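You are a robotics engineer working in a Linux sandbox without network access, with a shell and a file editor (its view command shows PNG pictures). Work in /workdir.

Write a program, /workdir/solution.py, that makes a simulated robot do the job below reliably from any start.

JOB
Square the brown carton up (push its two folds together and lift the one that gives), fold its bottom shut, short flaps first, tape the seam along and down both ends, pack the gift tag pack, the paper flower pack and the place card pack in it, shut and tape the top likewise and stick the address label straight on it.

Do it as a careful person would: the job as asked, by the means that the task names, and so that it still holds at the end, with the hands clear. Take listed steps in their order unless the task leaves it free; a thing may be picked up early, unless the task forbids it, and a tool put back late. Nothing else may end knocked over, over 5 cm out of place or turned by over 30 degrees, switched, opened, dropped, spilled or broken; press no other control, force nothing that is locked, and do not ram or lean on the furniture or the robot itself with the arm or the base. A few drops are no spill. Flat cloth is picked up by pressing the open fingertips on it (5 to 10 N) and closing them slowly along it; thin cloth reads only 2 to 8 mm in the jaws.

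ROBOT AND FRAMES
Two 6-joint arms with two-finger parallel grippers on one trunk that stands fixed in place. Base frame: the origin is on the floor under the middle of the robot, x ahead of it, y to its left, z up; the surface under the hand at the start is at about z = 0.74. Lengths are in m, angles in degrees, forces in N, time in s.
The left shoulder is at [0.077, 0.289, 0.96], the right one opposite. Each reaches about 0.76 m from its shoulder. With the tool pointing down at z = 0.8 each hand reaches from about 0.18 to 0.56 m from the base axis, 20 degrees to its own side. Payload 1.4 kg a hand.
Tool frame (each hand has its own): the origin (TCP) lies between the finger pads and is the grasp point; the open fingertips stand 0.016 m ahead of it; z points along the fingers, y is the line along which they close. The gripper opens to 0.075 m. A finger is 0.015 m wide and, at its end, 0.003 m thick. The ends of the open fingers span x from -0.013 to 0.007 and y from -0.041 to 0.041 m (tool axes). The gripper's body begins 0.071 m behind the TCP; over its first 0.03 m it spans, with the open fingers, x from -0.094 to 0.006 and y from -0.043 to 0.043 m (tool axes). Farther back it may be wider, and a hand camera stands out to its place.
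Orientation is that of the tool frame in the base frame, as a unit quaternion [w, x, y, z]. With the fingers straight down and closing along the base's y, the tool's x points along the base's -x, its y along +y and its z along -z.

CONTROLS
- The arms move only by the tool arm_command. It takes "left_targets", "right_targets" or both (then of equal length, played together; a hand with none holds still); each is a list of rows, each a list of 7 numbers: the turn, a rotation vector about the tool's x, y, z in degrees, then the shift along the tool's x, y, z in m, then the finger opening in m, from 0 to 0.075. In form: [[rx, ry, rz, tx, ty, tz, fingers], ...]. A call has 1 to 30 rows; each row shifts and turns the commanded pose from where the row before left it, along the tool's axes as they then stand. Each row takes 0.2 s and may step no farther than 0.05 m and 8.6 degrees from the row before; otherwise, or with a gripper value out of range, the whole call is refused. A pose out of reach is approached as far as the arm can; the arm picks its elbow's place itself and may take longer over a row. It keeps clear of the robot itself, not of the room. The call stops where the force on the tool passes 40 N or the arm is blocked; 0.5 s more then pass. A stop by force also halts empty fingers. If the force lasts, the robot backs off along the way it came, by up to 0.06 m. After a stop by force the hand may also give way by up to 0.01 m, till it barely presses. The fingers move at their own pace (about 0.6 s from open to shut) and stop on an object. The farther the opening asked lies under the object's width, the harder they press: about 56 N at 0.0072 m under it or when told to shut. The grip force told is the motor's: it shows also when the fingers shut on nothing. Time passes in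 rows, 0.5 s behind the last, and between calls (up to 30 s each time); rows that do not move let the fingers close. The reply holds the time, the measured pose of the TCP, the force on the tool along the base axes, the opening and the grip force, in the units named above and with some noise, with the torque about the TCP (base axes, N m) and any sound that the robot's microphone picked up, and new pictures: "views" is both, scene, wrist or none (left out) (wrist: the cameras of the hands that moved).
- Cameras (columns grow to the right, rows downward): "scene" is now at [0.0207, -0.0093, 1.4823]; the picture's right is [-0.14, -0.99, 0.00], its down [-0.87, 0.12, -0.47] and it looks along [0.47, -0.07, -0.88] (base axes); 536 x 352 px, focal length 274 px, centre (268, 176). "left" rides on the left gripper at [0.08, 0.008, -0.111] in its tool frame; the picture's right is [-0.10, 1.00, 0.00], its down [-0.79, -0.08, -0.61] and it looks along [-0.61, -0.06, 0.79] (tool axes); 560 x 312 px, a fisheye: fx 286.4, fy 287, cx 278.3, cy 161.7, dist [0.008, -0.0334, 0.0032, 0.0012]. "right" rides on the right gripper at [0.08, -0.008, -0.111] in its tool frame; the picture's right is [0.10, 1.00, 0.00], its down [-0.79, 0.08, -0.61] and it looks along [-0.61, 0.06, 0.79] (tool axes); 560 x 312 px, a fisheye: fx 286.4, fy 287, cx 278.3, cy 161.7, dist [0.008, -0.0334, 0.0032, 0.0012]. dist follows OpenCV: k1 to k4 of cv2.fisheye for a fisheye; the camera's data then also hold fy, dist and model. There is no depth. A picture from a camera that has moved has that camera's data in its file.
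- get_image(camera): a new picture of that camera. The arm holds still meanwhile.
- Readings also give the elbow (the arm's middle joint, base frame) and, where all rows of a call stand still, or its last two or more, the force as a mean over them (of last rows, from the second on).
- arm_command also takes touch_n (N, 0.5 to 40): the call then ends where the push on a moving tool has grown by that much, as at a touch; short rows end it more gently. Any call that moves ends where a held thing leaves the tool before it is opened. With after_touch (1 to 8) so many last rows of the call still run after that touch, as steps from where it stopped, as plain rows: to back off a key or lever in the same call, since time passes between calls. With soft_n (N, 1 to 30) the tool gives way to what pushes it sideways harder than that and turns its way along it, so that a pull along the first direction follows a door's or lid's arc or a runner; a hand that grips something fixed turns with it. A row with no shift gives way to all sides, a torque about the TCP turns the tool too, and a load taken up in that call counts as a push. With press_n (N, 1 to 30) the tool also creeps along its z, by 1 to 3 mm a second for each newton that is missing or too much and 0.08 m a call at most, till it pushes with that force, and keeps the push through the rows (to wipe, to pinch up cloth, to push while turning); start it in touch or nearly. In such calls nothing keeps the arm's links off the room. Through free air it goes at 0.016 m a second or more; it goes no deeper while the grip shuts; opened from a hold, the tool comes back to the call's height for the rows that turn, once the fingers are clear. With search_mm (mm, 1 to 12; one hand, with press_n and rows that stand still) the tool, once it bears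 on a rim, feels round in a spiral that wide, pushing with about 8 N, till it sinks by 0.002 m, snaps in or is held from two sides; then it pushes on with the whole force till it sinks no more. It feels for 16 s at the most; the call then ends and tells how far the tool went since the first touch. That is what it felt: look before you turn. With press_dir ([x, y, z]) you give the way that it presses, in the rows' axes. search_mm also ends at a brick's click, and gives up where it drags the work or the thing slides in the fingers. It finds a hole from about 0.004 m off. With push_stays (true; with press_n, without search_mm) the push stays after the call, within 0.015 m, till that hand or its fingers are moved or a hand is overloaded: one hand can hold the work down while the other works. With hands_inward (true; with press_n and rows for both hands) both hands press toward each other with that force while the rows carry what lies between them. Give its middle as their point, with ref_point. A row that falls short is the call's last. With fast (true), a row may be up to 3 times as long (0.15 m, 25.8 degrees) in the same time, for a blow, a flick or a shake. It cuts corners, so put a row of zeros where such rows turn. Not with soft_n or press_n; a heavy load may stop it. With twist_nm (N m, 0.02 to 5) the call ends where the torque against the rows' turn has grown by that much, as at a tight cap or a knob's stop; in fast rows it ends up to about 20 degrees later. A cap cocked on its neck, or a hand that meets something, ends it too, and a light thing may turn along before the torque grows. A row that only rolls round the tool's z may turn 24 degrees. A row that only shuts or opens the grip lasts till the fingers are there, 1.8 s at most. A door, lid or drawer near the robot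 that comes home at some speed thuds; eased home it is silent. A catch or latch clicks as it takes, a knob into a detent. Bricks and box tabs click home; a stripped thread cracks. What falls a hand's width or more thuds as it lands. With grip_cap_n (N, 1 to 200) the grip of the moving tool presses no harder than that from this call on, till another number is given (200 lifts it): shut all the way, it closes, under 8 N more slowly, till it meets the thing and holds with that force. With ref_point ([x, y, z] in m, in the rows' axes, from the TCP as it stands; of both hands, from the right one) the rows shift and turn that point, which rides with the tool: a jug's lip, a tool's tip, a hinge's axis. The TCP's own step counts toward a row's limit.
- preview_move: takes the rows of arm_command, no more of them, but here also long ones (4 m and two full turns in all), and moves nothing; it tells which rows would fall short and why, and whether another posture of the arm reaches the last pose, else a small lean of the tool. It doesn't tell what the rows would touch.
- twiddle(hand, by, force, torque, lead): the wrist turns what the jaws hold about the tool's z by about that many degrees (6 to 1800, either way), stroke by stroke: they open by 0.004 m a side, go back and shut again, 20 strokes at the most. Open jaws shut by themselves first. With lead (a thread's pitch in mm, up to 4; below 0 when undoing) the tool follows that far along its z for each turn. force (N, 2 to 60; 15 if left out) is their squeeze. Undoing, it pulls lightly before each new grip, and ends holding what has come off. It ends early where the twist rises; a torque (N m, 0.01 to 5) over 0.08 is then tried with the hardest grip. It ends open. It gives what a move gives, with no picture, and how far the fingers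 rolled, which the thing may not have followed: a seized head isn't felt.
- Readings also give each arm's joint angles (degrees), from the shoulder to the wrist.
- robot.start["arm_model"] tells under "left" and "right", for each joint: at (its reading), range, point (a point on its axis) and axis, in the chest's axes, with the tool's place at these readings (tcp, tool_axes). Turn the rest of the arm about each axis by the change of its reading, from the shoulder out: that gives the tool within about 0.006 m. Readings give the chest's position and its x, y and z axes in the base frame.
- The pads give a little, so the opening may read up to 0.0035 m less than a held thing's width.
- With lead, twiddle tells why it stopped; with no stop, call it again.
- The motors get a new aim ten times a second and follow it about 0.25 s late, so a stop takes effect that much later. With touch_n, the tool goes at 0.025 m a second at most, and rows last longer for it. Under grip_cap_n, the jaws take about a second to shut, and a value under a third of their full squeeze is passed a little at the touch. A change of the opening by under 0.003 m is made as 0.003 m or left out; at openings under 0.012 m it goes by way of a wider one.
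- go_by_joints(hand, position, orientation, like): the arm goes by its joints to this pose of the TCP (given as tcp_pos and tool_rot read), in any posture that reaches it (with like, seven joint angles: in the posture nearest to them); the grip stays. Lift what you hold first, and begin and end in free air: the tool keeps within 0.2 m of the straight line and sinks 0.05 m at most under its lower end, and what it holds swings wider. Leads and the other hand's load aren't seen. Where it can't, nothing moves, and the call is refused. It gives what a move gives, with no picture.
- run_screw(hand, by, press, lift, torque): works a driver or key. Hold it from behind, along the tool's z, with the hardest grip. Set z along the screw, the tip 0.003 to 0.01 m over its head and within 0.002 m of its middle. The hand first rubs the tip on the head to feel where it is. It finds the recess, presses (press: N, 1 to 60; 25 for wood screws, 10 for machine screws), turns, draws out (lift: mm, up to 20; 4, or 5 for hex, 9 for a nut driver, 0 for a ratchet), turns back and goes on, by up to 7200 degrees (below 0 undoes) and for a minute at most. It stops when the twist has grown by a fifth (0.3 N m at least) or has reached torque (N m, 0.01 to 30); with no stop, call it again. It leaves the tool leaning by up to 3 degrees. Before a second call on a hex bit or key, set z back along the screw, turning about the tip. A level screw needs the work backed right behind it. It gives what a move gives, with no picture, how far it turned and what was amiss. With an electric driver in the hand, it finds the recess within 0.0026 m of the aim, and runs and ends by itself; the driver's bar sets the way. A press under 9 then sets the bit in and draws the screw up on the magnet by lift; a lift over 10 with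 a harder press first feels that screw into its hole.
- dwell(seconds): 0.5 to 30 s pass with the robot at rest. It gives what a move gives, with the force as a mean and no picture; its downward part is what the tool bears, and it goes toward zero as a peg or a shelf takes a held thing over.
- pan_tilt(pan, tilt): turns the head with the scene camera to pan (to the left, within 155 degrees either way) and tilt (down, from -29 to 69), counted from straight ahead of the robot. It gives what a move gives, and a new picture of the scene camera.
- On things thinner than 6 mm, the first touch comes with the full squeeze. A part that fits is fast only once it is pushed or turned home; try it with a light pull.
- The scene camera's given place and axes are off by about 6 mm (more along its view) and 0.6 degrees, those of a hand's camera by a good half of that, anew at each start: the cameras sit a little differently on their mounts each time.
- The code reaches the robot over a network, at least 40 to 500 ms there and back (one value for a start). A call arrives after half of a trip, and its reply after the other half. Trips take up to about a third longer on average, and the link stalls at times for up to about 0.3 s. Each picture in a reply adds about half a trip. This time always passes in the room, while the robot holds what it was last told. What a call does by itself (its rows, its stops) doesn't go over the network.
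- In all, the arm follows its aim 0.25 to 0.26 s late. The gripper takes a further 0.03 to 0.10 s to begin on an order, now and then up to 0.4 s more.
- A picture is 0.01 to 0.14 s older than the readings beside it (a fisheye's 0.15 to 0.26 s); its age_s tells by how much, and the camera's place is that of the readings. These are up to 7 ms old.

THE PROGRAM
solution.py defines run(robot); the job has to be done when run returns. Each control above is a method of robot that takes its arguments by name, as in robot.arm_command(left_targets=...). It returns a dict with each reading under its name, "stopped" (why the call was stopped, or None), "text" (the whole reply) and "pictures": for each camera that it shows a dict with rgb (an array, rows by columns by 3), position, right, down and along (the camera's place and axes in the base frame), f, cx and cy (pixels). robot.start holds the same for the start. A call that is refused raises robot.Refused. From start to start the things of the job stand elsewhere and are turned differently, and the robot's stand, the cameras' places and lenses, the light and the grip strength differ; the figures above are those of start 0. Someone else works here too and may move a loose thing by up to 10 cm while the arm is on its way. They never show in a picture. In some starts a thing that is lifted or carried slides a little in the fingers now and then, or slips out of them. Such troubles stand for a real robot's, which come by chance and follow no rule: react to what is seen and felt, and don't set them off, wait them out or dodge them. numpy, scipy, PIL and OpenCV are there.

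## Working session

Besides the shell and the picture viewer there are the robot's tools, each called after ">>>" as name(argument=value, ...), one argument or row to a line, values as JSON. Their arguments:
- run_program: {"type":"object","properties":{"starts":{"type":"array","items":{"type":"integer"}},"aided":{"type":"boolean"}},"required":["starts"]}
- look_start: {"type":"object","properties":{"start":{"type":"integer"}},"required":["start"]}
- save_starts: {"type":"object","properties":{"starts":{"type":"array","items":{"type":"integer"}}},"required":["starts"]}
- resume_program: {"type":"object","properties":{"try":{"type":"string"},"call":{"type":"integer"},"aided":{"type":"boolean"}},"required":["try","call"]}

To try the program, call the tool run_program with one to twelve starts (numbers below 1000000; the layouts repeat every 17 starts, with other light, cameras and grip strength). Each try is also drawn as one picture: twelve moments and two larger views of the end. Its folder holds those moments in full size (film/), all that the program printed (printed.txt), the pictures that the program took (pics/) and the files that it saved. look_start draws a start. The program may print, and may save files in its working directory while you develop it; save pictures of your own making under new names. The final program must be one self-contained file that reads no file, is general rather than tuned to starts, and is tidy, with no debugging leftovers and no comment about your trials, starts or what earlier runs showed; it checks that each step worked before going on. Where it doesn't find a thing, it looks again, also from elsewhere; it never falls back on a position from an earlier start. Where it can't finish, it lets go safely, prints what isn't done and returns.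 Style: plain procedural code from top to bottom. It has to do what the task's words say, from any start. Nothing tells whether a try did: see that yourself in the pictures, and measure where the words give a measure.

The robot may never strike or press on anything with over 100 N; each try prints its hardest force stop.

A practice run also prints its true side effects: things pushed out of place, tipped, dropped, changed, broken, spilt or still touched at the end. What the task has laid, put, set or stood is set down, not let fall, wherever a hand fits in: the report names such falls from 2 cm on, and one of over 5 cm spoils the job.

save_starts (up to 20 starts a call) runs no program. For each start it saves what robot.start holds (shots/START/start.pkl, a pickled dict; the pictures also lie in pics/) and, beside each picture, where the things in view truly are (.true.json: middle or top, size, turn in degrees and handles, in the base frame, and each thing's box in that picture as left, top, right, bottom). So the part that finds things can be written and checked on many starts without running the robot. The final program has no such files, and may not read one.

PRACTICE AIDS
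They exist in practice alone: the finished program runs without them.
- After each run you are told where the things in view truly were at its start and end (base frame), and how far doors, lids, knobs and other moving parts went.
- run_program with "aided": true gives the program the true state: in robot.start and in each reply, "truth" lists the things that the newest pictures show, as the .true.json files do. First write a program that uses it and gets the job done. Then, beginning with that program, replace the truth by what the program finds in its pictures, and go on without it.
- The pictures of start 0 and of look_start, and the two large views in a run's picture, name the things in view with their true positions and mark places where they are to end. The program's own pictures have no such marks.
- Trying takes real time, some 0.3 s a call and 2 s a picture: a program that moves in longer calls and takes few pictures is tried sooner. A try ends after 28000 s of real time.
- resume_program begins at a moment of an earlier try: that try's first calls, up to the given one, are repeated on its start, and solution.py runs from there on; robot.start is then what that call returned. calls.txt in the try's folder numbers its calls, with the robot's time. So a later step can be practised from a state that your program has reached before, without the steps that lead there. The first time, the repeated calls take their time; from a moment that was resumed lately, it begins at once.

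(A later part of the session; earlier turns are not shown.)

```bash
cd /workdir; cat src/g_carton.py src/h_fold.py
```

```text
# ---------------------------------------------------------------- the carton, once it is squared

LENGTH, WIDTH, HEIGHT, FLAP = 0.224, 0.154, 0.091, 0.076
STANCES = {'lying': (TABLE + 0.0785, rot(Y, -90)), 'on its flaps': (TABLE + 0.1215, np.eye(3)), 'upright': (TABLE + 0.0475, np.eye(3))}


def carton_parts(v):
    """The numbers are x, y, turn and shear, then how far the upper and any lower flaps (far, near, left, right) lean inward."""
    height, axes = STANCES[S['stance']]
    across = rot(Z, v[3]) @ X
    parts = [block(NOTHING, vec(WIDTH + 0.003, LENGTH + 0.003, HEIGHT), np.column_stack([across, Y, Z]))]
    for k, angle in enumerate(v[4:]):
        up, short = (Z, -Z)[k // 4], k // 2 % 2
        hinge, along, size = ((across * WIDTH / 2, Y, LENGTH - 0.01), (Y * LENGTH / 2, across, WIDTH - 0.008))[short]
        hinge = hinge * (1, -1)[k % 2]
        way = up * cos(angle) - unit(hinge - along * (hinge @ along)) * sin(angle)
        parts.append(block(hinge + up * (HEIGHT / 2 - 0.003 * short) + way * FLAP / 2, vec(size, FLAP, 0.003),
                           np.column_stack([along, way, np.cross(along, way)])))
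    return [('brown', corners @ axes.T + Z * height) for corners in parts]


def carton_model(v):
    return placed(carton_parts(v), v)


def note_carton(v):
    note('carton', v, carton_parts(v))


def note_flaps(first, *angles):
    v = WHERE['carton'].copy()
    v[4 + first:4 + first + len(angles)] = angles
    note_carton(v)


def carton():
    """The middle of the carton's rim, and its axes: y lies along the seam."""
    v = WHERE['carton']
    return flat(v, STANCES[S['stance']][0] + HEIGHT / 2), rot(Z, v[2])


def lookout(h):
    """A pose from which the hand's camera sees the carton from the hand's own side."""
    target = flat(WHERE['carton'], STANCES[S['stance']][0] + 0.03)
    poses = []
    for azimuth, tilt, distance in ((60, 55, 0.34), (45, 58, 0.34), (75, 55, 0.34), (60, 45, 0.32), (35, 50, 0.32), (90, 50, 0.32)):
        sight = rot(Z, -SIDE[h] * azimuth) @ rot(Y, -tilt) @ DOWN
        R = sight @ rot(Y, 25)
        poses.append((target - sight[:, 2] * distance - R @ CAMERA, R, []))
    return max(poses, key=lambda goal: min(3, leeway(ik(h, *goal[:2])), room_gap(h, ik(h, *goal[:2]), 0.075) * 100))


def watch(flaps=3, turns=(-8, 0, 8)):
    """Looks at the carton with all three cameras and notes how it stands; flaps is how unsure their angles are."""
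    for _ in range(3):
        travel(grip=0.075, **{h: lookout(h) for h in HANDS})
        pics = [look(camera) for camera in ('scene',) + HANDS]
        before, fits = WHERE['carton'], []
        spread = np.r_[0.01, 0.01, 5, 2, np.broadcast_to(flaps, len(before) - 4)]
        for pic, reach in zip([None] + pics, (0, 0.13, 0.04, 0.04)):
            guess = before if pic is None else search(pic, carton_model, before, reach, turns)[0]
            fits.append(fit(pics, carton_model, guess, spread, (12, 12, 8, 5, 3, 3)))
            v, share = max(fits, key=lambda f: f[1])
            if share > (0.55 if pic is None else 0.45):
                break
        S['seen'] = ('carton', len(fits), round(float(share), 2))
        if share > 0.36:
            note_carton(v)
            if np.linalg.norm(v[:2] - before[:2]) < 0.06:
                return pics
        else:
            travel(**AWAY)
            v, match = search(look('scene'), carton_model, before, 0.16, np.arange(-90, 90, 10))
            if match > 0.25:
                note_carton(v)
    raise Trouble('the carton does not look as it should')


def has_moved(name, model):
    """Tells from a picture of the scene whether a thing has left its place, and notes the new one."""
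    pic = look('scene')
    here = search(pic, model, WHERE[name], 0.003, (0,))[1]
    v, match = search(pic, model, WHERE[name], 0.13, (-20, -10, 0, 10, 20))
    S['seen'] = (name, round(float(here), 2), round(float(match), 2))
    if match < here + 0.04 or np.linalg.norm(v[:2] - WHERE[name][:2]) < 0.009:
        return False
    note(name, v, carton_parts(v) if name == 'carton' else None)
    return True


def approach(goal, *stage, grip=0.0, hands=HANDS):
    """Brings the hands to goal(h, *stage) beside the carton, and makes sure that it is still there."""
    for _ in range(3):
        travel(grip=grip, **{h: goal(h, *stage) for h in hands})
        if not has_moved('carton', carton_model):
            return
        watch()
    raise Trouble('the carton does not stay in its place')


def working_spot(y=-0.17, wanted=0.155):
    """Where the carton can be worked on, near this y and with its middle about that far from the other things."""
    spots = np.array([(x, y, 0.76) for x in np.arange(0.41, 0.451, 0.01) for y in np.arange(-0.26, -0.165, 0.01)])
    room = np.min([outside(spots, box) for name in (*PACKS, 'feeder') for box in ROOM.get(name, ())], 0)
    usual = vec(0.43 + 0.15 * (WHERE['carton'][0] - 0.43), y, 0.76)
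    return flat(spots[np.argmax(3 * np.minimum(room, wanted) - np.linalg.norm((spots - usual) * (2, 1, 1), axis=1))])


# ---------------------------------------------------------------- squaring the carton and folding its flaps

def squaring_place():
    """The nearest place for the flat carton where both hands can work on it."""
    v = WHERE['flat carton']
    return vec(np.clip(v[0], 0.41, 0.44), v[1], np.clip(v[2], -4, 4))


def line_up():
    """Slides the flat carton under two fingertips to where it can be squared."""
    def goal(h, v, z, down=0.0, drag=NOTHING):
        s = SIDE[h]
        return tip(flat(v, z) + rot(Z, v[2]) @ Y * s * 0.12, rot(X, -s * 20) @ rot(Y, -12) @ DOWN, drag - Z * down)
    for _ in range(3):
        v, wanted = WHERE['flat carton'], squaring_place()
        if np.all(np.abs(wanted - v) < (0.02, 0.02, 6)):
            return
        travel(grip=0.0, **{h: goal(h, v, 0.8) for h in HANDS})
        if not has_moved('flat carton', model_of('flat carton')):
            drag = {h: 3 * unit(goal(h, wanted, 0)[0] - goal(h, v, 0)[0]) for h in HANDS}
            both(goal, [(v, 0.765)], step=0.018)
            both(goal, [(v, 0.749), (v, 0.749, 4), (v, 0.749, 8)], step=0.008)
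            go(**{h: [goal(h, v + (wanted - v) * t, 0.749, 8, drag[h]) for t in (0.1, 0.4, 0.7, 1)] for h in HANDS}, step=0.012)
            both(goal, [(wanted, 0.749), (wanted, 0.8)], step=0.02)
            note('flat carton', wanted)
        find_flat_carton()
    raise Trouble('the flat carton does not slide')


def find_flat_carton():
    travel(**{h: (flat(WHERE['flat carton'], 0.92) + vec(-0.07, SIDE[h] * 0.3, 0), rot(Y, -20) @ DOWN, []) for h in HANDS})
    if not locate('flat carton', [look('scene')], WHERE['flat carton'], 0.13, np.arange(-36, 37, 6)):
        find_again('flat carton')
        note('flat carton', np.r_[WHERE['flat carton'][:2], wrap(WHERE['flat carton'][2], 180)])


def reach_folds(goal):
    """Brings the hands to goal(h) over the flat carton's folds, and makes sure that it is still there."""
    for _ in range(3):
        travel(grip=0.0, **{h: goal(h) for h in HANDS})
        if not has_moved('flat carton', model_of('flat carton')):
            return
        find_flat_carton()
        line_up()
    raise Trouble('the flat carton does not stay in its place')


def ease_creases(height, push):
    """Pushes the folds together and lifts the right one half way, once. Tells whether it gave.

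    A flat carton gives only to a push along the plane between its layers. So the left fingers' corner rests on the table,
    and the right fingers' corner is set at this height above it."""
    corner = {h: vec(0.006, -SIDE[h] * 0.003, 0.016) for h in HANDS}
    level = dict.fromkeys(HANDS, TABLE)

    def goal(h, out, up=None, angle=2.0, force=0.0):
        v, s = WHERE['flat carton'], SIDE[h]
        W = rot(Z, v[2])
        R = W @ rot(X, -s * 22) @ rot(Y, -20) @ DOWN
        if h == 'left':
            y, z = 0.185 + max(out, 0.006), 0.002 if up is None else up
        else:
            y, z = -0.035 - 0.15 * cos(angle) - out, 0.15 * (sin(angle) - sin(2)) + (height if up is None else up)
        at = flat(v, level[h] + z) + W @ Y * (y - s * 0.0003 * force)
        return at - R @ corner[h], R, [(W @ vec(0, -s * force, -0.12 * force * (s > 0)), corner[h])]

    def place(h):
        return pose(h)[0] + pose(h)[1] @ corner[h]

    def span():
        return np.linalg.norm(place('left') - place('right'))
    reach_folds(lambda h: goal(h, 0.014, 0.045))
    both(goal, [(0.014, 0.014)], step=0.016)
    both(goal, [(0.014, -0.005)], step=0.0065)
    table = {h: place(h)[2] + 0.28 * (place(h)[2] - TABLE + 0.005) - 0.0022 for h in HANDS}
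    level.update(table)
    both(goal, [(0.014, 0.012), (0.007, 0.012), (0.007,)], step=0.007)
    level['right'] += table['right'] + height - place('right')[2]
    both(goal, [(-0.008,), (-0.008, None, 2, 5)], step=0.005)
    gave = False
    if span() > 0.353:
        both(goal, [(-0.006, None, *w) for w in ((2, push), (8, push), (14, push - 2), (22, 12), (32, 8), (46, 5))], step=0.01)
        gave = 0.33 < span() < 0.355
        if gave:
            call('dwell', seconds=3)
        both(goal, [(-0.006, None, angle, 4) for angle in (32, 18, 6)], step=0.016)
    both(goal, [(0.016, 0.013), (0.016, 0.05)], step=0.016)
    return gave


def square():
    """Pushes the flat carton's folds together, lifts the right one and folds it well over, since it springs back."""
    def at(y, z):
        v = WHERE['flat carton']
        return flat(v, z) + rot(Z, v[2]) @ Y * (0.185 + y)

    def hand(y, z, lean, fy=0, fz=0):
        W = rot(Z, WHERE['flat carton'][2])
        return tip(at(y, z), W @ rot(X, lean) @ rot(Y, -20) @ DOWN, W @ vec(0, fy, fz))

    def lifter(angle, lean, fy, fz, shift=0.0, deep=0.012):
        return hand(shift - 0.213 - 0.152 * cos(angle) + deep * sin(lean) - 0.004 * cos(lean),
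                    0.744 + 0.152 * sin(angle) - deep * cos(lean) - 0.004 * sin(lean), lean, fy, fz)
    for height, push in ((0.0105, 19), (0.009, 22), (0.012, 22), (0.0105, 24), (0.0075, 24)):
        line_up()
        if ease_creases(height, push):
            break
        find_flat_carton()
    else:
        raise Trouble('neither fold of the carton gives')
    reach_folds(lambda h: hand(0.012, 0.79, -20) if h == 'left' else hand(-0.385, 0.79, 3))
    go(left=[hand(0.012, 0.753, -20)], right=[hand(-0.385, 0.753, 3)], step=0.02)
    go(left=[hand(0.01, 0.744, -20), hand(0.005, 0.743, -20, -3, -3), hand(0.005, 0.743, -20, -12, -6)],
       right=[hand(-0.383, 0.744, 3), hand(-0.374, 0.744, 3, 3), hand(-0.367, 0.744, 3, 14, -1)], step=0.007)
    go(left=[hand(0.005, z, -20, fy, fz) for z, fy, fz in ((0.743, -12, -6), (0.743, -10, -6), (0.744, -6, -4), (0.745, -3, -2),
                                                           (0.747, -2, 0), (0.752, -2, 0), (0.76, -2, 0))],
       right=[lifter(9, 3, 14, -1, deep=0.008)] + [lifter(*w, -1) for w in ((16, 3, 12), (30, 0, 8), (45, -5, 4), (60, -15, 3),
                                                                             (72, -22, 3), (84, -30, 3))], step=0.012)
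    shift = -0.055
    go(left=[hand(0.005 + shift, 0.76, -25, -3), hand(0.007 + shift, 0.756, -35, -1)],
       right=[lifter(84, -30, 2, -1, shift), lifter(98, -40, 3, -8, shift)], step=0.012)
    go(left=[hand(0.02 + shift, 0.82, -25), hand(0.06 + shift, 0.89, -25), hand(0.16, 0.94, -25)])
    go(right=[lifter(angle, -35, 1, -4, shift) for angle in (115, 128, 138)], step=0.012)
    call('dwell', seconds=11)
    go(right=[lifter(angle, -30, 0, -1, shift) for angle in (120, 105, 90)] + [hand(-0.25 + shift, 0.91, -25), hand(-0.3 + shift, 0.94, -10)], step=0.015)
    S['stance'] = 'lying'
    note_carton(np.r_[at(shift - 0.111, 0)[:2], WHERE['flat carton'][2], np.zeros(9)])
    del ROOM['flat carton']
    watch()


def stand_up():
    """Pinches the upper flap that faces the robot and stands the carton on its far end, at the working spot."""
    def pinch(hinge, heading, slope, back=0.0):
        F = rot(Z, heading) @ rot(Y, slope)
        z = F @ rot(Z, -10) @ X
        return hinge - F[:, 0] * (0.052 + back), frame(z, np.cross(-F[:, 2], z)), []

    def before(h, lower, back):
        W = rot(Z, WHERE['carton'][2])
        return pinch(flat(WHERE['carton'], 0.894) - W @ (X * HEIGHT / 2 + lower * vec(0.012, 0, 0.022)), WHERE['carton'][2], 35, back)

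    def tipped(angle, slope, lift=0.0, back=0.0):
        return pinch(S['spot'] + vec(-0.075, 0, TABLE + lift) + rot(Y, angle) @ vec(-HEIGHT - (0.004 if taped else FLAP), 0, 0.15), 0, slope, back)
    taped = len(WHERE['carton']) == 8
    S['spot'] = working_spot(-0.21, 0.2) if taped else working_spot()
    travel(left=AWAY['left'])
    approach(before, 0.3, 0.07, grip=0.07, hands=['right'])
    go(right=[before('right', 1, 0.04), before('right', 1, 0)], step=0.02)
    go(right=[before('right', 0, 0)], grip=0.0, hold=3, step=0.01)
    if gap('right') < 0.001:
        raise Trouble('the flap is not in the fingers')
    halfway = flat((carton()[0] + S['spot']) / 2, 0.935 if taped else 0.96) - X * 0.022
    go(right=[pinch(halfway, WHERE['carton'][2] / 2, 60), tipped(68, 75, 0.02)], step=0.016)
    go(right=[tipped(68, 75), tipped(78, 76), tipped(90, 76)], step=0.012)
    fingers('right', 0.05)
    go(right=[tipped(90, 65, back=0.055)], step=0.02)
    S['stance'] = 'upright' if taped else 'on its flaps'
    note_carton(np.r_[S['spot'][:2], 0, WHERE['carton'][3:]])
    watch(flaps=5)


RAMPS = {'left': rot(X, -45) @ rot(Y, -35) @ rot(Z, -90) @ DOWN, 'right': rot(X, 46) @ rot(Y, -4) @ DOWN}


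def spread_long_flaps():
    """Bends the long flaps outward, out of the short ones' way, by pressing the fingers' slopes on their edges."""
    def goal(h, angle, out=0, down=0, up=0.0):
        (rim, W), s = carton(), SIDE[h]
        return tip(rim + W @ vec(-s * (0.051 + FLAP * sin(angle)), s * 0.02, FLAP * cos(angle) - 0.012 + up), W @ RAMPS[h], W @ vec(-s * out, 0, -down))
    approach(goal, 0, 0, 0, 0.045)
    both(goal, [(0, 0, 0, 0.005), (0, 1, 1), (10, 2.5, 5), (20, 3, 6), (28, 3, 6)], step=0.008, hold=10)
    both(goal, [(10,), (0,), (0, 0, 0, 0.05)], step=0.015)
    note_flaps(0, -12, -12)


def spread_short_flaps():
    """Bends the short flaps outward, out of the hand's way."""
    def goal(h, angle, out=0, down=0, up=0.0):
        (rim, W), s = carton(), SIDE[h]
        return tip(rim + W @ vec(0, s * (0.087 + FLAP * sin(angle)), FLAP * cos(angle) - 0.02 + up),
                   W @ rot(X, -s * 45) @ rot(Z, -s * 90) @ DOWN, W @ vec(0, s * out, -down))
    approach(goal, 0, 0, 0, 0.05)
    both(goal, [(0, 0, 0, 0.005), (0, 1, 1), (10, 2, 3), (25, 2, 4), (45, 2, 4)], step=0.01, hold=10)
    both(goal, [(20,), (0,), (0, 0, 0, 0.05)], step=0.02)
    note_flaps(2, -24, -24)


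def fold_short_flaps():
    """Folds the short flaps far into the carton and holds them there, so that they spring back to about level."""
    def goal(h, angle, radius=0.058, out=0.0, force=0.0):
        (rim, W), s = carton(), SIDE[h]
        return tip(rim + W @ (vec(0, s * 0.108, -0.004) + rot(X, s * angle) @ vec(0, s * (0.004 + out), radius)),
                   W @ rot(Y, -12) @ rot(X, -s * np.interp(angle, (0, 90, 150), (48, 37, 26))) @ rot(Z, -s * 90) @ DOWN,
                   W @ rot(X, s * angle) @ Y * -s * force)
    approach(goal, 0, 0.11, 0.06)
    both(goal, [(0, 0.045, 0.06), (0, 0.05, 0.03)], step=0.02)
    both(goal, [(0, 0.05)] + [(angle, 0.058, 0, 3.5) for angle in range(15, 151, 15)], step=0.01)
    call('dwell', seconds=6)
    deep = max(fingertips(h)[2] for h in HANDS) < carton()[0][2] - 0.035
    both(goal, [(110,), (90,), (70,), (50,), (20, 0.1, 0.03)], step=0.015)
    note_flaps(2, 88, 88)
    return deep


def fold_long_flaps():
    """Folds the long flaps shut and holds them there. They spring back to about 50 degrees."""
    def goal(h, angle, inward=0, down=0, up=0.0):
        (rim, W), s = carton(), SIDE[h]
        u = FLAP * sin(angle) - 0.025
        v = max(FLAP * cos(angle) - 0.008, u * cos(angle) / max(sin(angle), 1e-3) + 0.003)
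        return tip(rim + W @ vec(s * (FLAP - u), s * 0.035, v + up), W @ RAMPS[h], W @ vec(-s * inward, 0, -down))
    lean = min(0, WHERE['carton'][4:6].mean())
    approach(goal, lean, 0, 0, 0.035)
    both(goal, [(lean, 0, 0, 0.005), (lean, 1, 1), (10, 2.5, 6), (20, 3, 8)], step=0.008)
    both(goal, [(32, 3, 8), (45, 2, 7), (60, 1, 7), (75, 0.5, 7), (90, 0, 8)], step=0.01)
    call('dwell', seconds=8)
    shut = max(fingertips(h)[2] for h in HANDS) < carton()[0][2] + 0.018
    both(goal, [(75,), (60,), (50,), (45, 0, 0, 0.04)], step=0.015)
    note_flaps(0, 52, 52)
    return shut
```

```bash
cd /workdir; cat src/i_tape.py src/j_pack.py src/k_run.py
```

```text
# ---------------------------------------------------------------- the tape gun

HANDLE, ROLL = vec(-0.195, 0.033, -0.007), vec(-0.108, 0.0575, 0)
TAPING_GRIP = (HANDLE, frame(-Z, X))


def gun_goal(roller, axes, force=None, weight=4.0):
    """The right hand's goal that has the gun's roller at a place, pushing with that force."""
    at, R = S['gun grip']
    return roller + axes @ at, axes @ R, [(f, (point - at) @ R) for f, point in ((force, NOTHING), (Z * weight, ROLL)) if np.any(f)]


def lying(v, up=0.0):
    return flat(v, GUN_HEIGHT + up), rot(Z, v[2])


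def parking_place():
    """A place for the gun, clear of the flat carton, where the hand can take it in the grip for taping."""
    carton_room = [(flat(v, GUN_HEIGHT), rot(Z, v[2]), vec(0.122, 0.186, 0.1)) for v in (WHERE['flat carton'], squaring_place())]
    for y in np.arange(-0.585, -0.72, -0.01):
        heading = math.degrees(math.atan2(y + 0.3, 0.32)) + 78
        G = rot(Z, heading)
        roller = vec(0.38, y, GUN_HEIGHT) - G @ HANDLE
        if all(outside(roller + G @ ROLL, box) > 0.115 and outside(roller, box) > 0.06 for box in carton_room):
            break
    return vec(*roller[:2], heading)


def carrying_grip(places):
    """The most upright grip on the handle with which the hand reaches the gun at these places."""
    grips = [(vec(-0.215, 0.033, -0.005), rot(Y, -lean) @ DOWN) for lean in (0, 10, 20, 30, 38)]
    return max(grips, key=lambda grip: min(3, *(leeway(ik('right', o + G @ grip[0], G @ grip[1])) for o, G in (lying(v, 0.04) for v in places))))


def take_gun(carry_to=None):
    """Takes the gun in the grip for taping, or in one to carry it to a place."""
    def goal(up, weight=0.0):
        S['gun grip'] = TAPING_GRIP if carry_to is None else carrying_grip([WHERE['gun'], carry_to])
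        return gun_goal(*lying(WHERE['gun'], up), weight=weight)
    for _ in range(5):
        if not reach_over('right', 'gun', goal(0.13)):
            continue
        go(right=[goal(0.05), goal(0)], step=0.025, grip=0.06)
        fingers('right', 0.0)
        if 0.017 < gap('right') < 0.027:
            del ROOM['gun']
            go(right=[goal(0.04, weight=4)], step=0.02)
            return
        fingers('right', 0.06)
        go(right=[goal(0.1)])
    raise Trouble('the tape gun cannot be gripped')


def lay_gun(v):
    go(right=[gun_goal(*lying(v, 0.04))], step=0.035)
    go(right=[gun_goal(*lying(v, 0.008)), gun_goal(*lying(v), weight=0)], step=0.014)
    fingers('right', 0.06)
    go(right=[gun_goal(*lying(v, 0.09), weight=0)])
    note('gun', v)


def holding_seam(up, down=0.0):
    """The left hand's goal with a fingertip on each long flap, near the seam's left end."""
    rim, W = carton()
    return tip(rim + W @ Y * 0.07 + Z * up, W @ rot(X, -48) @ rot(Z, -90) @ DOWN, -Z * down)


def backing(out=0.0, up=0.0, force=0.0):
    """The left hand's goal with its fingertips on the left end wall."""
    rim, W = carton()
    return tip(rim + W @ vec(0, 0.117 + out, up - 0.03), W @ rot(Y, -12) @ rot(X, -40) @ DOWN, -W @ Y * force)


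def roller():
    """Where the gun's roller is, and the gun's axes."""
    (p, R), (at, G) = pose('right'), S['gun grip']
    return p - R @ G.T @ at, R @ G.T


def swing_gun(to, axes):
    start, first = roller()
    v = rotvec(first.T @ axes)
    go(right=[gun_goal(start + (to - start) * t, first @ turn(v * t)) for t in np.linspace(0.1, 1, 10)], step=0.04)


def tape_half():
    """Holds the long flaps shut and tapes the seam from beyond its middle to the right end and down that wall."""
    def roll(*stages, step=0.01, **other):
        go(right=[gun_goal(rim + W @ vec(drift[0], y, z), axes, W @ vec(0, *force)) for y, z, force in stages], step=step, **other)
        at = (roller()[0] - rim) @ W
        S['seen'] = (stages[-1][:2], at)
        trace()
        return at

    def steer(*stages, **options):
        drift[0] -= roll(*stages, **options)[0]
    approach(lambda h: holding_seam(0.08), grip=0.052, hands=['left'])
    go(left=[holding_seam(*w) for w in ((0.04, 2), (0.02, 8), (0.003, 13))], step=0.012)
    rim, W = carton()
    axes, drift = frame(-W @ X, W @ vec(0, 0.105, -1)), [0.0]
    top, end = 0.0155, -0.126
    take_gun()
    parked = WHERE['gun']
    swing_gun(rim + W @ vec(0, -0.22, 0.055), axes)
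    steer((-0.02, 0.05, (0, 0)), step=0.03)
    for _ in range(3):
        z = roll((0, top - 0.016, (0, 0)))[2]
        S['gun grip'] = (S['gun grip'][0] - Z @ axes * (top - z), S['gun grip'][1])
        if z > top - 0.01:
            break
    steer((0, top, (0, -7)), (0.03, top, (0, -7)))
    steer((-0.04, top, (-1.5, -7)))
    steer((-0.1, top, (-1.5, -7)))
    go(left=[holding_seam(0.012), holding_seam(0.035), backing(0.02, 0.055), backing(0.014)], grip=0.0, step=0.025)
    roll((-0.112, top, (0, -6)), (-0.124, top - 0.006, (0, -2.5)), (-0.132, -0.008, (0, -0.5)), left=[backing()])
    for z, down in ((-0.016, 0), (-0.058, 1), (-0.008, -1)):
        roll((end, z, (7.5, -down)), left=[backing(force=7)], step=0.008)
    roll((end - 0.012, -0.008, (0, 0)), (-0.23, 0.055, (0, 0)), left=[backing(0.004), backing(0.03, 0.06)], step=0.025)
    swing_gun(*lying(parked, 0.045))
    S['gun grip'] = TAPING_GRIP
    lay_gun(parked)
    note_flaps(0, 90, 90)


def tape_shows(pics, points, across):
    """The share of these points of the carton where the pictures show tape: they are warmer in colour than the card to their sides."""
    rim, W = carton()
    more = []
    for pic in pics:
        pixels = project(pic, rim + (points[:, None] + np.outer((-0.046, -0.038, -0.006, 0.006, 0.038, 0.046), X)) @ W.T)
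        warm, free = sample(pic['warm'], pixels), sample(pic['free'], pixels).min(1) > 0.99
        facing = (pic['at'] - rim - points @ W.T) @ W @ across > 0.06
        more.append(np.where(free & facing, warm[:, 2:4].mean(1) - np.median(warm[:, [0, 1, 4, 5]], axis=1), -1))
    S['seen'] = np.max(more, 0)
    return np.mean(np.max(more, 0) > 0.1)


def half_is_taped():
    pics = watch()
    top = tape_shows(pics, np.outer(np.linspace(0.01, -0.105, 12), Y) + Z * 0.003, Z)
    print('top', (S['seen'] * 100).round().astype(int))
    wall = tape_shows(pics, np.outer(np.linspace(-0.008, -0.04, 5), Z) - Y * 0.114, -Y)
    print('wall', (S['seen'] * 100).round().astype(int))
    return top > 0.9 and wall > 0.9


def trace():
    pass


# ---------------------------------------------------------------- turning the carton

def aimed(azimuth, tilt, roll=0):
    """The tool's axes when it leans from straight down toward a heading; unrolled, its camera is underneath."""
    return rot(Z, azimuth) @ rot(Y, -tilt) @ rot(Z, roll) @ DOWN


def finger_stands_out(R, way, depth):
    """How far the shut fingers reach from their tips in a level direction, within that height above the tips."""
    ends = np.array([(x, y, 0) for x in (-0.009, 0.006) for y in (-0.003, 0.003)])
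    roots = np.array([(x, y, -0.087) for x in (-0.095, 0.006) for y in (-0.026, 0.026)])
    points = np.vstack([ends + (roots - ends) * t for t in np.linspace(0, 1, 30)]) @ R.T
    return (points[points[:, 2] <= depth] @ way).max()


def push_round(contact, normal, wanted):
    """Turns the carton to the wanted heading with two fingertips on opposite walls, and brings it to the working spot."""
    def goal(h, t, out=0.0, up=0.0):
        (rim, _), s = carton(), SIDE[h]
        W = rot(Z, WHERE['carton'][2] + wrap(wanted - WHERE['carton'][2], 360) * t)
        outward = W @ normal * s
        R = aimed(-62, 48) if h == 'left' else aimed(65, 40)
        at = rim + flat(S['spot'] - rim) * t + W @ contact * s + Z * (up - 0.02)
        return tip(at + outward * (finger_stands_out(R, -outward, 0.022) + out), R)
    approach(goal, 0, 0.016, 0.05)
    both(goal, [(0, 0.016), (0,)], step=0.015)
    both(goal, [(t,) for t in np.linspace(0.1, 1, 10)], step=0.018)
    both(goal, [(1, 0.018), (1, 0.022, 0.065)], step=0.02)
    note_carton(np.r_[S['spot'][:2], wanted, WHERE['carton'][3:]])
    return watch(flaps=2, turns=(-16, -8, 0, 8, 16))


def rename_ends():
    """Counts the carton's ends the other way round."""
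    v = WHERE['carton'].copy()
    v[2] = wrap(v[2] + 180)
    v[4:] = v[4:].reshape(-1, 2)[:, ::-1].ravel()
    note_carton(v)


def straighten():
    """Turns the carton till its seam runs from left to right."""
    for _ in range(4):
        heading = WHERE['carton'][2]
        if abs(heading) < 7:
            return
        if abs(heading) > 40:
            push_round(vec(math.copysign(0.052, heading), 0.114, 0), Y, 0)
        else:
            push_round(vec(-0.079, math.copysign(0.082, heading), 0) * math.copysign(1, heading), -X * math.copysign(1, heading), 0)
    raise Trouble('the carton does not turn')


def half_turn():
    for _ in range(3):
        push_round(vec(-0.079, 0.082, 0), -X, -102)
        if WHERE['carton'][2] < -85:
            rename_ends()
            return straighten()
    raise Trouble('the carton does not turn')


def tip_over():
    """Clasps the carton's end walls near the robot and lifts it, so that it swings over and lies with its open end to the robot."""
    def goal(h, angle, x, z, out=0.0, force=0.0):
        v, s = WHERE['carton'], SIDE[h]
        W = rot(Z, v[2] * (1 - angle / 90))
        R = rot(Y, angle - 55) @ rot(X, -58) @ rot(Z, 20) if h == 'left' else rot(Y, 0.55 * angle - 70) @ rot(X, 42) @ rot(Z, -45)
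        return tip(flat(v) + (lies - flat(v)) * angle / 90 + W @ vec(x, s * (0.117 + out), z), R @ DOWN, force * (0.1 * Z - s * W @ Y))
    lies = vec(0.425, S['spot'][1], 0)
    approach(goal, 0, -0.055, 0.87, 0.035)
    both(goal, [(0, -0.055, 0.838, 0.012)], step=0.02)
    both(goal, [(0, -0.055, 0.838, 0, 1), (0, -0.055, 0.838, 0, 10)], step=0.008)
    both(goal, [(*w, 0, 10) for w in ((15, -0.045, 0.87), (30, -0.03, 0.894), (45, -0.02, 0.909), (65, -0.01, 0.915), (90, 0, 0.908))], step=0.012)
    both(goal, [(90, -0.008, 0.885, 0, 10), (90, -0.023, 0.871, 0, 10)], step=0.008)
    both(goal, [(90, -0.023, 0.874), (90, -0.023, 0.874, 0.02), (60, -0.03, 0.92, 0.04)], step=0.015)
    S['stance'] = 'lying'
    note_carton(np.r_[lies[:2], 0, -WHERE['carton'][3], np.zeros(4)])
    watch(flaps=5)


# ---------------------------------------------------------------- packing

FLOOR = 0.008
# Per pack: its place across the carton, its turn, how far the hand leans away from the wall, and the height that it lies on.
# All of them stay near the middle, where the short flaps pass over them.
BERTHS = {'gift tag pack': (0.036, 90, 16, FLOOR), 'paper flower pack': (-0.025, 90, -6, FLOOR), 'place card pack': (-0.022, 0, 0, FLOOR + 0.034)}


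def pack_goal(name, v, up=0.0):
    """The right hand's goal at a pack; v is where the pack lies, turned as the hand is."""
    return flat(v, TABLE + PACKS[name][1][2] - 0.003 + up), rot(Z, v[2]) @ DOWN, []


def ease(h, goal, opening, name):
    """How well a hand gets to a goal at a thing: the least of its joints' leeway (degrees) and its room (mm)."""
    q = ik(h, *goal[:2])
    return leeway(q) if leeway(q) < 0 else min(leeway(q), 1000 * room_gap(h, q, opening, but=[name]) + 6)


def best_grip(name, v):
    """How well the right hand takes a pack at a place, and with which turn against it."""
    return max((ease('right', pack_goal(name, v + (0, 0, half), 0.012), 0.07, name), half) for half in (0, 180))


def slide(name):
    """Slides a pack under the left fingertips to where the right hand can take it."""
    def goal(v, up, force=NOTHING):
        return tip(flat(v, TABLE + PACKS[name][1][2] + up), R, force)

    def worth(to):
        corners = np.vstack([placed(SHAPES[name], start + (to - start) * t)[0][1] for t in np.linspace(0.2, 1, 9)])
        room = min(outside(corners, box).min() for other in ROOM if other != name for box in ROOM[other])
        return min(12, best_grip(name, to)[0]) + 400 * min(0, room - 0.012) - 15 * np.linalg.norm(to - start)
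    start = WHERE[name]
    to = max((vec(x, y, start[2]) for x in np.arange(max(0.26, S['table edge'] + 0.035), 0.47, 0.02) for y in np.arange(-0.08, 0.15, 0.02)), key=worth)
    R = max((rot(Y, -lean) @ rot(Z, heading) @ DOWN for lean in (0, 12, 24) for heading in range(-180, 180, 30)),
            key=lambda R: min(15, *(ease('left', tip(flat(v, 0.78), R), 0.02, name) for v in (start, to))) - 10 * R[0, 2])
    travel(right=AWAY['right'])
    if reach_over('left', name, goal(start, 0.075)):
        drag = 3 * unit(flat(to - WHERE[name]) + 1e-6 * X) - 11 * Z
        go(left=[goal(WHERE[name], 0.012)], grip=0.02, step=0.02)
        go(left=[goal(WHERE[name], 0), goal(WHERE[name], 0, -5 * Z), goal(WHERE[name], 0, -11 * Z)], step=0.007)
        go(left=[goal(WHERE[name] + (to - WHERE[name]) * 0.05, 0, drag), goal(to, 0, drag)], step=0.016)
        go(left=[goal(to, 0.003, flat(drag) / 2), goal(to, 0.05)], step=0.02)
        note(name, to)
    travel(left=AWAY['left'])


def holds_pack():
    return 0.04 < gap('right') < 0.064


def take_pack(name, half):
    """Tells whether the right hand has taken the pack up."""
    def goal(up):
        return pack_goal(name, WHERE[name] + (0, 0, half), up)
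    if not reach_over('right', name, goal(0.08)):
        return False
    go(right=[goal(0.035), goal(0.008), goal(0)], grip=0.072, step=0.02)
    fingers('right', 0.0, hold=4, squeeze=8)
    if not holds_pack():
        fingers('right', 0.075)
    go(right=[goal(0.05)], step=0.02)
    if holds_pack():
        S['load']['right'] = np.array([(x, 0, 0.012, 0.028) for x in (-0.025, 0, 0.025)])
        del ROOM[name]
    return holds_pack()


def put_in(name):
    """Sets the pack in the right hand down in the carton."""
    def goal(x, up, lean):
        rim, W = carton()
        z = TABLE + level + (PACKS[name][1][2] - 0.003) * cos(lean) + 0.028 * sin(abs(lean)) + up
        return flat(rim + W @ X * x, z), W @ rot(Y, -lean) @ rot(Z, -heading) @ DOWN, []
    x, heading, lean, level = BERTHS[name]
    over = goal(0 if heading else x, 0.17 - level, 15)
    travel(right=over)
    if holds_pack():
        go(right=[goal(0.3 * x if heading else x, 0.075 - level, 0.7 * lean), goal(x, 0.012, lean)], step=0.025)
        go(right=[goal(x, 0, lean)], step=0.008)
    let_go('right', 0.066)
    go(right=[goal(x - 0.03 * sin(lean), 0.03, lean), goal(0.3 * x if heading else x, 0.08 - level, 0.7 * lean), over], step=0.025)


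def pack(name):
    for _ in range(7):
        well, half = best_grip(name, WHERE[name])
        if well < 2:
            slide(name)
        elif take_pack(name, half):
            return put_in(name)
    raise Trouble('the %s cannot be taken' % name)


# ---------------------------------------------------------------- the label

def pinching(heading, slope, skew):
    """The left hand's axes when it holds the label by one end, and that points toward a heading."""
    return rot(Z, heading) @ rot(Y, slope) @ rot(Z, skew) @ frame(X, Y)


def take_label():
    def goal(back, up=0.0):
        v = WHERE['feeder']
        return tip(flat(v, 0.815 + up) - rot(Z, v[2]) @ X * (0.068 + back), pinching(v[2], 30, S['skew']))
    for _ in range(4):
        for S['skew'] in (0, -10, -20, -30):
            if leeway(ik('left', *goal(0)[:2])) > 12:
                break
        views = viewpoints('left', flat(WHERE['feeder'], 0.81), 0.2, 0.28, 40)
        view = views[np.linalg.norm(views - ik('left', *goal(0.05, 0.03)[:2]), axis=1).argmin()]
        if reach_over('left', 'feeder', (*fk('left', view), [])):
            travel(grip=0.03, left=goal(0.052, 0.03))
            go(left=[goal(0)], step=0.015)
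            fingers('left', 0.0)
            go(left=[goal(0.02, 0.01), goal(0.05, 0.04)], step=0.01)
            go(left=[goal(0.06, 0.09)], step=0.02)
            S['load']['left'] = np.array([(0, 0, z, 0.035) for z in (0.035, 0.075)])
            return
    raise Trouble('the label cannot be taken')


def stick_label():
    """Lays the label on the near half of the top, its free end first, and presses it on."""
    def holder(y, up):
        rim, W = carton()
        return tip(rim + W @ vec(-0.031, y, 0.004 + up), pinching(WHERE['carton'][2] - 90, 20, S['skew']))

    def presser(y, up, down=0.0):
        rim, W = carton()
        return tip(rim + W @ vec(-0.031, y, 0.004 + up), W @ rot(X, 8) @ rot(Z, -90) @ DOWN, -Z * down)

    def dabs(*places):
        go(right=[goal for y in places for goal in (presser(y, 0.008), presser(y, 0, 1), presser(y, 0, 6), presser(y, 0.008))], step=0.012)
    travel(grip=0.036, right=presser(-0.1, 0.05))
    travel(left=holder(0.03, 0.075))
    go(left=[holder(0.03, 0.032), holder(0.0335, 0.016), holder(0.035, 0.006)], step=0.008)
    go(right=[presser(-0.04, 0.025)], step=0.02)
    dabs(-0.04, -0.02)
    go(right=[presser(0, 0.008), presser(0, 0, 1), presser(0, 0, 6)], step=0.012)
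    let_go('left', 0.012)
    go(left=[holder(0.065, 0.006), holder(0.1, 0.03), holder(0.17, 0.06)], step=0.01)
    go(right=[presser(0, 0.008)], step=0.012)
    dabs(0.02, 0.04)
    go(right=[presser(0.02, 0.06)], step=0.02)


# ---------------------------------------------------------------- the job

def close_end():
    """Folds the upper end shut, short flaps first, and tapes it."""
    print('deep', fold_short_flaps())
    watch()
    print('shut', fold_long_flaps())
    watch(flaps=np.r_[8, 8, np.full(len(WHERE['carton']) - 6, 3)])
    tape_half()
    print(half_is_taped())
    S['spot'] = working_spot()
    half_turn()
    tape_half()
    print(half_is_taped())


def run(robot):
    begin(robot)
    get_ready()
    park = parking_place()
    take_gun(park)
    home = WHERE['gun']
    lay_gun(park)
    square()
    stand_up()
    spread_long_flaps()
    watch(flaps=[8, 8] + [3] * 6)
    close_end()
    tip_over()
    stand_up()
    spread_long_flaps()
    watch(flaps=[8, 8, 3, 3])
    spread_short_flaps()
    watch(flaps=[3, 3, 8, 8])
    travel(left=AWAY['left'])
    for name in PACKS:
        pack(name)
        look('right')
        packs_now()
    watch()
    close_end()
    take_label()
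    stick_label()
    watch()
    label_now('end')
    take_gun(home)
    lay_gun(home)
    travel(**AWAY)
```

```bash
cd /workdir; cat dev/mk.sh; cat dev/y_dev.py dev/z_dev.py dev/common.py dev/diag.py; cat dev/off.py dev/ed.py dev/lg.py dev/v.py; ls dev; ls runs | tail -20
```

```text
#!/bin/bash
# mk.sh [X.py] [RUNDIR CALL]: dev build; mk.sh final: clean build
cd /workdir
if [ "$1" = final ]; then cat src/?_*.py | grep -v "#dev$" > solution.py; python3 -m py_compile solution.py && date; exit; fi
cat src/?_*.py dev/y_dev.py dev/diag.py dev/common.py > solution.py; [ -n "$1" ] && [ "$1" != - ] && cat dev/$1 >> solution.py
python3 - "$2" "$3" >> solution.py <<'PY'
import sys,glob,pickle,base64
if sys.argv[1]:
    call=int(sys.argv[2])
    f=open(glob.glob('/workdir/runs/%s*'%sys.argv[1])[0]+'/state.pkl','rb'); st=None
    while True:
        try: n,*s=pickle.load(f)
        except EOFError: break
        if n==call: st=s
    assert st is not None
    print('\nRESUME_CALL=%d\nRESUME=%r'%(call,base64.b64encode(pickle.dumps(st))))
else: print('\nRESUME_CALL=0\nRESUME=None')
PY
cat dev/z_dev.py >> solution.py; python3 -m py_compile solution.py && date



def heard(reply):
    return [w.strip() for line in reply['text'].split('\n') if line.startswith('heard:') for w in line[6:].split(',')]


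import pickle as _pk, base64 as _b64
np.set_printoptions(precision=4, suppress=True, linewidth=200)
TRUTH = {}


class Proxy:
    """Dev only: counts and logs calls, keeps the program's state before each of them."""

    def __init__(self, robot):
        self.r = robot
        self.start = robot.start
        self.n = RESUME_CALL
        TRUTH.update({t['name']: t for t in robot.start.get('truth', [])})

    def keep(self):
        st = {k: v for k, v in S.items() if k not in ('robot', 'reply')}
        with open('state.pkl', 'ab') as f:
            _pk.dump((self.n, st, ROOM, TRUTH, WHERE), f)

    def __getattr__(self, name):
        f = getattr(self.r, name)
        if name == 'Refused':
            return f

        def call(**kw):
            self.keep()
            r = f(**kw)
            self.n += 1
            TRUTH.update({t['name']: t for t in r.get('truth', [])})
            import sys
            fr = sys._getframe(1); tags = []
            while fr:
                tags.append('%s:%d' % (fr.f_code.co_name, fr.f_lineno)); fr = fr.f_back
            with open('log.pkl', 'ab') as g:
                _pk.dump(dict(n=self.n, name=name, kw=kw, tags=tags, aim=dict(S.get('aim', {})), errors=dict(S.get('errors', {})), reply={k: v for k, v in r.items() if k != 'pictures'},
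                              pics={c: {a: b for a, b in p.items() if a != 'rgb'} for c, p in r.get('pictures', {}).items()}), g)
            odd = [l for l in r['text'].split('\n') if not l.startswith(('t:', 'left_', 'right_', 'chest', 'head', 'left joints', 'right joints', 'pictures', 'stops so far', 'heard'))]
            if odd and name == 'arm_command' and not r['stopped']:
                print('  #%d' % self.n, [t for t in tags[:6] if t.split(':')[0] not in ('call', 'play', 'go', 'travel')][:2], ' | '.join(odd)[:150])
            return r
        return call


_begin, _run = begin, run


def begin(robot):
    _begin(robot)
    if RESUME:
        st, room, tr, wh = _pk.loads(_b64.b64decode(RESUME))
        S.update(st); ROOM.update(room); WHERE.update(wh); TRUTH.update({**tr, **TRUTH})


def run(robot):
    p = Proxy(robot)
    try:
        _run(p)
    except Exception as e:
        import traceback
        print('EXC', repr(e)[:130], [(f.name, f.lineno) for f in traceback.extract_tb(e.__traceback__)][1:6])
    p.keep()



def resync():
    S['told'] = {h: joints(h) for h in HANDS}
    S['aim'] = {h: (*pose(h), []) for h in HANDS}


def packs_now():
    rim, W = carton()
    print('#%d' % S['robot'].n, [(n[:2], ((vec(*t['centre']) - flat(rim, TABLE)) @ W * 1000).round().astype(int).tolist(), t['yaw'], t['tilt']) for n, t in TRUTH.items() if 'pack' in n], S['sounds'])
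    S['sounds'].clear()


def trace():
    st, at = S['seen']
    print(*(at * 1000).round().astype(int), ''.join(w[0] for w in S['sounds']), end='|')
    S['sounds'].clear()


def label_now(tag):
    t = TRUTH['address label']; rim, W = carton()
    print('#%d' % S['robot'].n, tag, ((vec(*t['centre']) - rim) @ W * 1000).round(), t['yaw'], t['tilt'], t['foot_top_z'], 'carton', TRUTH['brown carton']['yaw'], S['sounds'])
    S['sounds'].clear()


VERBOSE = LOUD = False


def cmp_carton(tag):
    T = TRUTH; c = T['brown carton']; v = WHERE['carton']
    a = [t['now'] if 'back' not in n else 180 - t['now'] for n, t in T.items() if n.endswith('wall')]
    fl = ' '.join(sorted(['%s%s%.0f' % (n.split()[2][0], n.split()[3][0].upper(), t['now']) for n, t in T.items() if 'flap' in n], key=lambda s: s[1] + s[0]))
    if S['stance'] == 'lying':
        m = flat(c['centre']) + rot(Z, c['yaw']) @ X * 0.076 * cos(a[0])
    else:
        m = flat(c['centre']) + rot(Z, c['yaw']) @ Y * (0.0755 if c['centre'][2] > 0.83 else -0.0755)
    print('#%d t%.0f %s err %s %.1f sh %.1f/%.1f fl %s | %s %s' % (S['robot'].n, S['reply']['t'], tag, ((v[:2] - m[:2]) * 1000).round().astype(int), wrap(v[2] - c['yaw'] - 90, 180), v[3], a[0] - 90, v[4:].round().astype(int), fl, S['seen'][1:]), v[:3].round(3)) if VERBOSE else print('#%d t%.0f %s err %s %.1f sh %.1f %s' % (S['robot'].n, S['reply']['t'], tag, ((v[:2] - m[:2]) * 1000).round().astype(int), wrap(v[2] - c['yaw'] - 90, 180), a[0] - 90, S['seen'][1:]), v[:3].round(3))


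def cmp_thing(name):
    v = WHERE[name]
    if name == 'gun':
        t = TRUTH['blue tape gun']; m = flat(t['centre']) + rot(Z, t['yaw']) @ vec(0.141, -0.05, 0); d = wrap(v[2] - t['yaw'])
    elif name == 'flat carton':
        t = TRUTH['brown carton']; m = flat(t['centre']) - rot(Z, t['yaw'] + 90) @ Y * 0.075; d = wrap(v[2] - t['yaw'] - 90)
    elif name == 'feeder':
        t = TRUTH['address label']; m = flat(t['centre']) + rot(Z, t['yaw'] + 90) @ X * 0.033; d = wrap(v[2] - t['yaw'] - 90)
    else:
        t = TRUTH[name]; m = vec(*t['centre']); d = wrap(v[2] - t['yaw'], 180)
    print('#%d %s err %s %.1f' % (S['robot'].n, name[:6], ((v[:2] - m[:2]) * 1000).round().astype(int), d), np.round(S['seen'][1:], 2), v.round(3))


_watch, _reach_over, _has_moved, _ffc = watch, reach_over, has_moved, find_flat_carton


def watch(*a, **k):
    import sys
    try:
        return _watch(*a, **k)
    finally:
        if 'brown carton' in TRUTH and (LOUD or S['seen'][1] > 1 or S['seen'][2] < 0.45): cmp_carton(sys._getframe(1).f_code.co_name)


def reach_over(h, name, hover):
    r = _reach_over(h, name, hover)
    if TRUTH and (LOUD or not r): cmp_thing(name)
    return r


def find_flat_carton():
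    _ffc()
    if TRUTH and LOUD: cmp_thing('flat carton')


def has_moved(*a):
    r = _has_moved(*a)
    if r or S['seen'][1] < 0.3: print('has_moved', r, S['seen'])
    return r
import json, glob, pickle, os, time
for _f in sorted(glob.glob('/workdir/src/?_*.py')): exec(compile(open(_f).read(),_f,'exec'))
from PIL import Image
np.set_printoptions(precision=4, suppress=True, linewidth=200)
def reset():
    S.clear(); ROOM.clear(); WHERE.clear()
    S.update(errors=dict.fromkeys(HANDS,AS_READ), load={h: np.zeros((0, 4)) for h in HANDS}, colours={}, mount={c: np.zeros(6) for c in ('scene',)+HANDS}, grip=dict.fromkeys(HANDS,0.075), sounds=[])
reset()
def rd(n): return glob.glob('/workdir/runs/%s*'%n)[0]
def readlog(n):
    f=open(rd(n)+'/log.pkl','rb'); L=[]
    while True:
        try: L.append(pickle.load(f))
        except EOFError: break
    for a,b in zip(L,L[1:]): b['reply']={**{k:v for k,v in a['reply'].items() if k!='truth'},**b['reply']}
    files={}
    for g in sorted(glob.glob(rd(n)+'/pics/*.png')):
        b=os.path.basename(g)
        if not b.startswith('000_'): files.setdefault(b[:-4].split('_')[1],[]).append(g)
    for c in files:
        E=[e for e in L if c in e['pics']]
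        for e,g in zip(E[::-1],files[c][::-1]): e['pics'][c]['file']=g
    return L
def picof(e,c=None):
    c=c or list(e['pics'])[0]
    p=dict(e['pics'][c]); p['rgb']=np.asarray(Image.open(p['file']).convert('RGB'))
    return develop(c,dict(e['reply'],pictures={c:p}))
def truth(e): return {t['name']:t for t in e['reply'].get('truth',[])}
def stateat(n,call):
    f=open(rd(n)+'/state.pkl','rb')
    while True:
        k,st,room,tr,*wh=pickle.load(f)
        if k==call:
            S.update(st); ROOM.clear(); ROOM.update(room)
            if wh: WHERE.clear(); WHERE.update(wh[0])
            return tr
def save(im,n='a'): Image.fromarray(np.ascontiguousarray(im)).save('/workdir/pics/%s.png'%n)
def overlay(pic,parts,sc=1,edges=None,col=(0,255,0)):
    im=cv2.resize(pic['rgb'],None,fx=sc,fy=sc,interpolation=cv2.INTER_CUBIC).copy()
    t=np.linspace(0,1,9)[:,None]
    for _,c in parts:
        for a,b in rim_edges(pic,c):
            px=(np.clip(project(pic,c[a]*t+c[b]*(1-t)),-2000,2000)+0.5)*sc-0.5
            cv2.polylines(im,[np.round(px*8).astype(np.int32)],False,col,1,cv2.LINE_AA,3)
    if edges is not None:
        for p in edges[2]: cv2.circle(im,tuple(np.round((p+0.5)*sc-0.5).astype(int).tolist()),1,(255,0,255),-1)
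    return im
def tile(ims,cols):
    h=max(i.shape[0] for i in ims); w=max(i.shape[1] for i in ims)
    M=np.zeros((h*((len(ims)+cols-1)//cols),w*cols,3),np.uint8)
    for k,i in enumerate(ims): M[k//cols*h:k//cols*h+i.shape[0],k%cols*w:k%cols*w+i.shape[1]]=i if i.ndim==3 else i[...,None]
    return M
if os.path.exists('/workdir/pics/a.png'): os.remove('/workdir/pics/a.png')
if os.path.exists('/workdir/dev/lay.pkl'): LAY=pickle.load(open('/workdir/dev/lay.pkl','rb'))
def heard(reply):
    return [w.strip() for line in reply['text'].split('\n') if line.startswith('heard:') for w in line[6:].split(',')]
def sub(f,a,b):
    f='/workdir/'+f
    s=open(f).read(); assert s.count(a)==1,(f,s.count(a),a); open(f,'w').write(s.replace(a,b))
def redef(f,name,new):
    """replace top-level def name by new text"""
    import re
    f='/workdir/'+f; s=open(f).read()
    m=re.search(r'^def %s\(.*?(?=^\S|\Z)'%name,s,re.S|re.M); assert m,name
    m=re.compile(r'^def %s\(.*?\n(?=\n\n\S|\Z)'%name,re.S|re.M).search(s); assert m,name
    open(f,'w').write(s[:m.start()]+new.strip('\n')+'\n'+s[m.end():])
# lg.py RUN from to : per call, aim-vs-reached tip, forces, joints
exec(open('/workdir/dev/off.py').read())
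import sys
L=readlog(sys.argv[1]); a,b=int(sys.argv[2]),int(sys.argv[3])
for e in L:
    if a<=e['n']<=b and e['name'] in('arm_command','dwell'):
        S['errors']=e['errors']; out=[]
        for h in HANDS:
            if e['name']=='dwell' or h+'_targets' in e['kw']:
                q=joints(h,e['reply']); p,R=fk(h,q); P,Q,_=e['aim'][h]; t=p+R@TIP
                out.append('%s tip %s d%s r%.0f F%s g%.4f q%s'%(h[0],t.round(3),((t-P-Q@TIP)*1000).round().astype(int),np.linalg.norm(rotvec(R@Q.T)),np.round(e['reply'][h+'_ft_force']).astype(int),e['reply'][h+'_finger_gap'],q.round().astype(int)[1:4]))
        print(e['n'],[t for t in e['tags'] if t.split(':')[0] not in ('call','play','go','both')][0],' | '.join(out),heard(e['reply']) or '')
#!/usr/bin/env python3
"""v.py run cols scale sel... ; run = number or 'last'; sel = index into the sorted pictures (after the start's), a:b range, f<k> film; optional @x0,y0,x1,y1"""
import sys, os, glob
from PIL import Image, ImageDraw
run, cols, sc = sys.argv[1], int(sys.argv[2]), float(sys.argv[3])
d = sorted(glob.glob('/workdir/runs/*'))[-1] if run=='last' else glob.glob("/workdir/runs/%s*"%(run if "_" in run else "%03d_"%int(run)))[0]
allp=[f for f in sorted(glob.glob(d+'/pics/*.png')) if not os.path.basename(f).startswith('000_')]
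film=sorted(glob.glob(d+'/film/*.png'))
ims=[]
if os.path.exists('/workdir/pics/a.png'): os.remove('/workdir/pics/a.png')
for s in sys.argv[4:]:
    crop=None
    if '@' in s:
        s,c=s.split('@'); crop=[int(v) for v in c.split(',')]
    src=allp
    if s[0]=='f': src=film; s=s[1:]
    elif s[0] in 'slr':
        src=[f for f in allp if {'s':'scene','l':'left','r':'right'}[s[0]] in os.path.basename(f)]; s=s[1:]
    elif s[0]=='u':
        src=sorted(f for f in glob.glob(d+'/*.png')+glob.glob(d+'/*.jpg') if not f.endswith('film.png')); s=s[1:]
    fs = src[slice(*[int(v) if v else None for v in s.split(':')])] if ':' in s else [src[int(s)]]
    for f in fs:
        im=Image.open(f).convert('RGB')
        if crop: im=im.crop(crop)
        im=im.resize((int(im.width*sc),int(im.height*sc)),Image.LANCZOS)
        n=os.path.basename(f)[:-4]
        dr=ImageDraw.Draw(im); dr.rectangle([0,0,6*len(n)+4,12],fill=(0,0,0)); dr.text((2,0),n,fill=(255,255,0))
        ims.append(im)
w=max(i.width for i in ims); h=max(i.height for i in ims)
rows=(len(ims)+cols-1)//cols
M=Image.new('RGB',(w*min(cols,len(ims)),h*rows))
for k,im in enumerate(ims): M.paste(im,((k%cols)*w,(k//cols)*h))
M.save('/workdir/pics/a.png'); print(d,len(allp),M.size)
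b.sh
c1.py
c2.py
c3.py
cam.py
common.py
diag.py
dq.py
dry.py
dv.py
e1.py
e2.py
e3.py
e4.py
e5.py
e6.py
e7.py
ed.py
f1.py
f2.py
f3.py
f4.py
geo.py
job.py
kin.py
l1.py
lay.pkl
lay.py
lg.py
lib0.py
mk.sh
mont.py
mot.py
off.py
p1.py
p2.py
p3.py
p4.py
p5.py
proxy.py
q1.py
q2.py
q3.py
q4.py
r1.py
r2.py
r3.py
r4.py
r5.py
r6.py
s1.py
s2.py
s3.py
s4.py
s5.py
sph.py
sv.py
t1.py
t2.py
t3.py
t4.py
t5.py
v.py
x1.py
y_dev.py
z_dev.py
070_start10
070_start3
070_start9
071_start3
072_start3
073_start3
074_start3
075_start3
076_start0
076_start10
076_start15
076_start9
077_start0
077_start35
077_start36
077_start38
077_start39
077_start40
077_start41
077_start42
```

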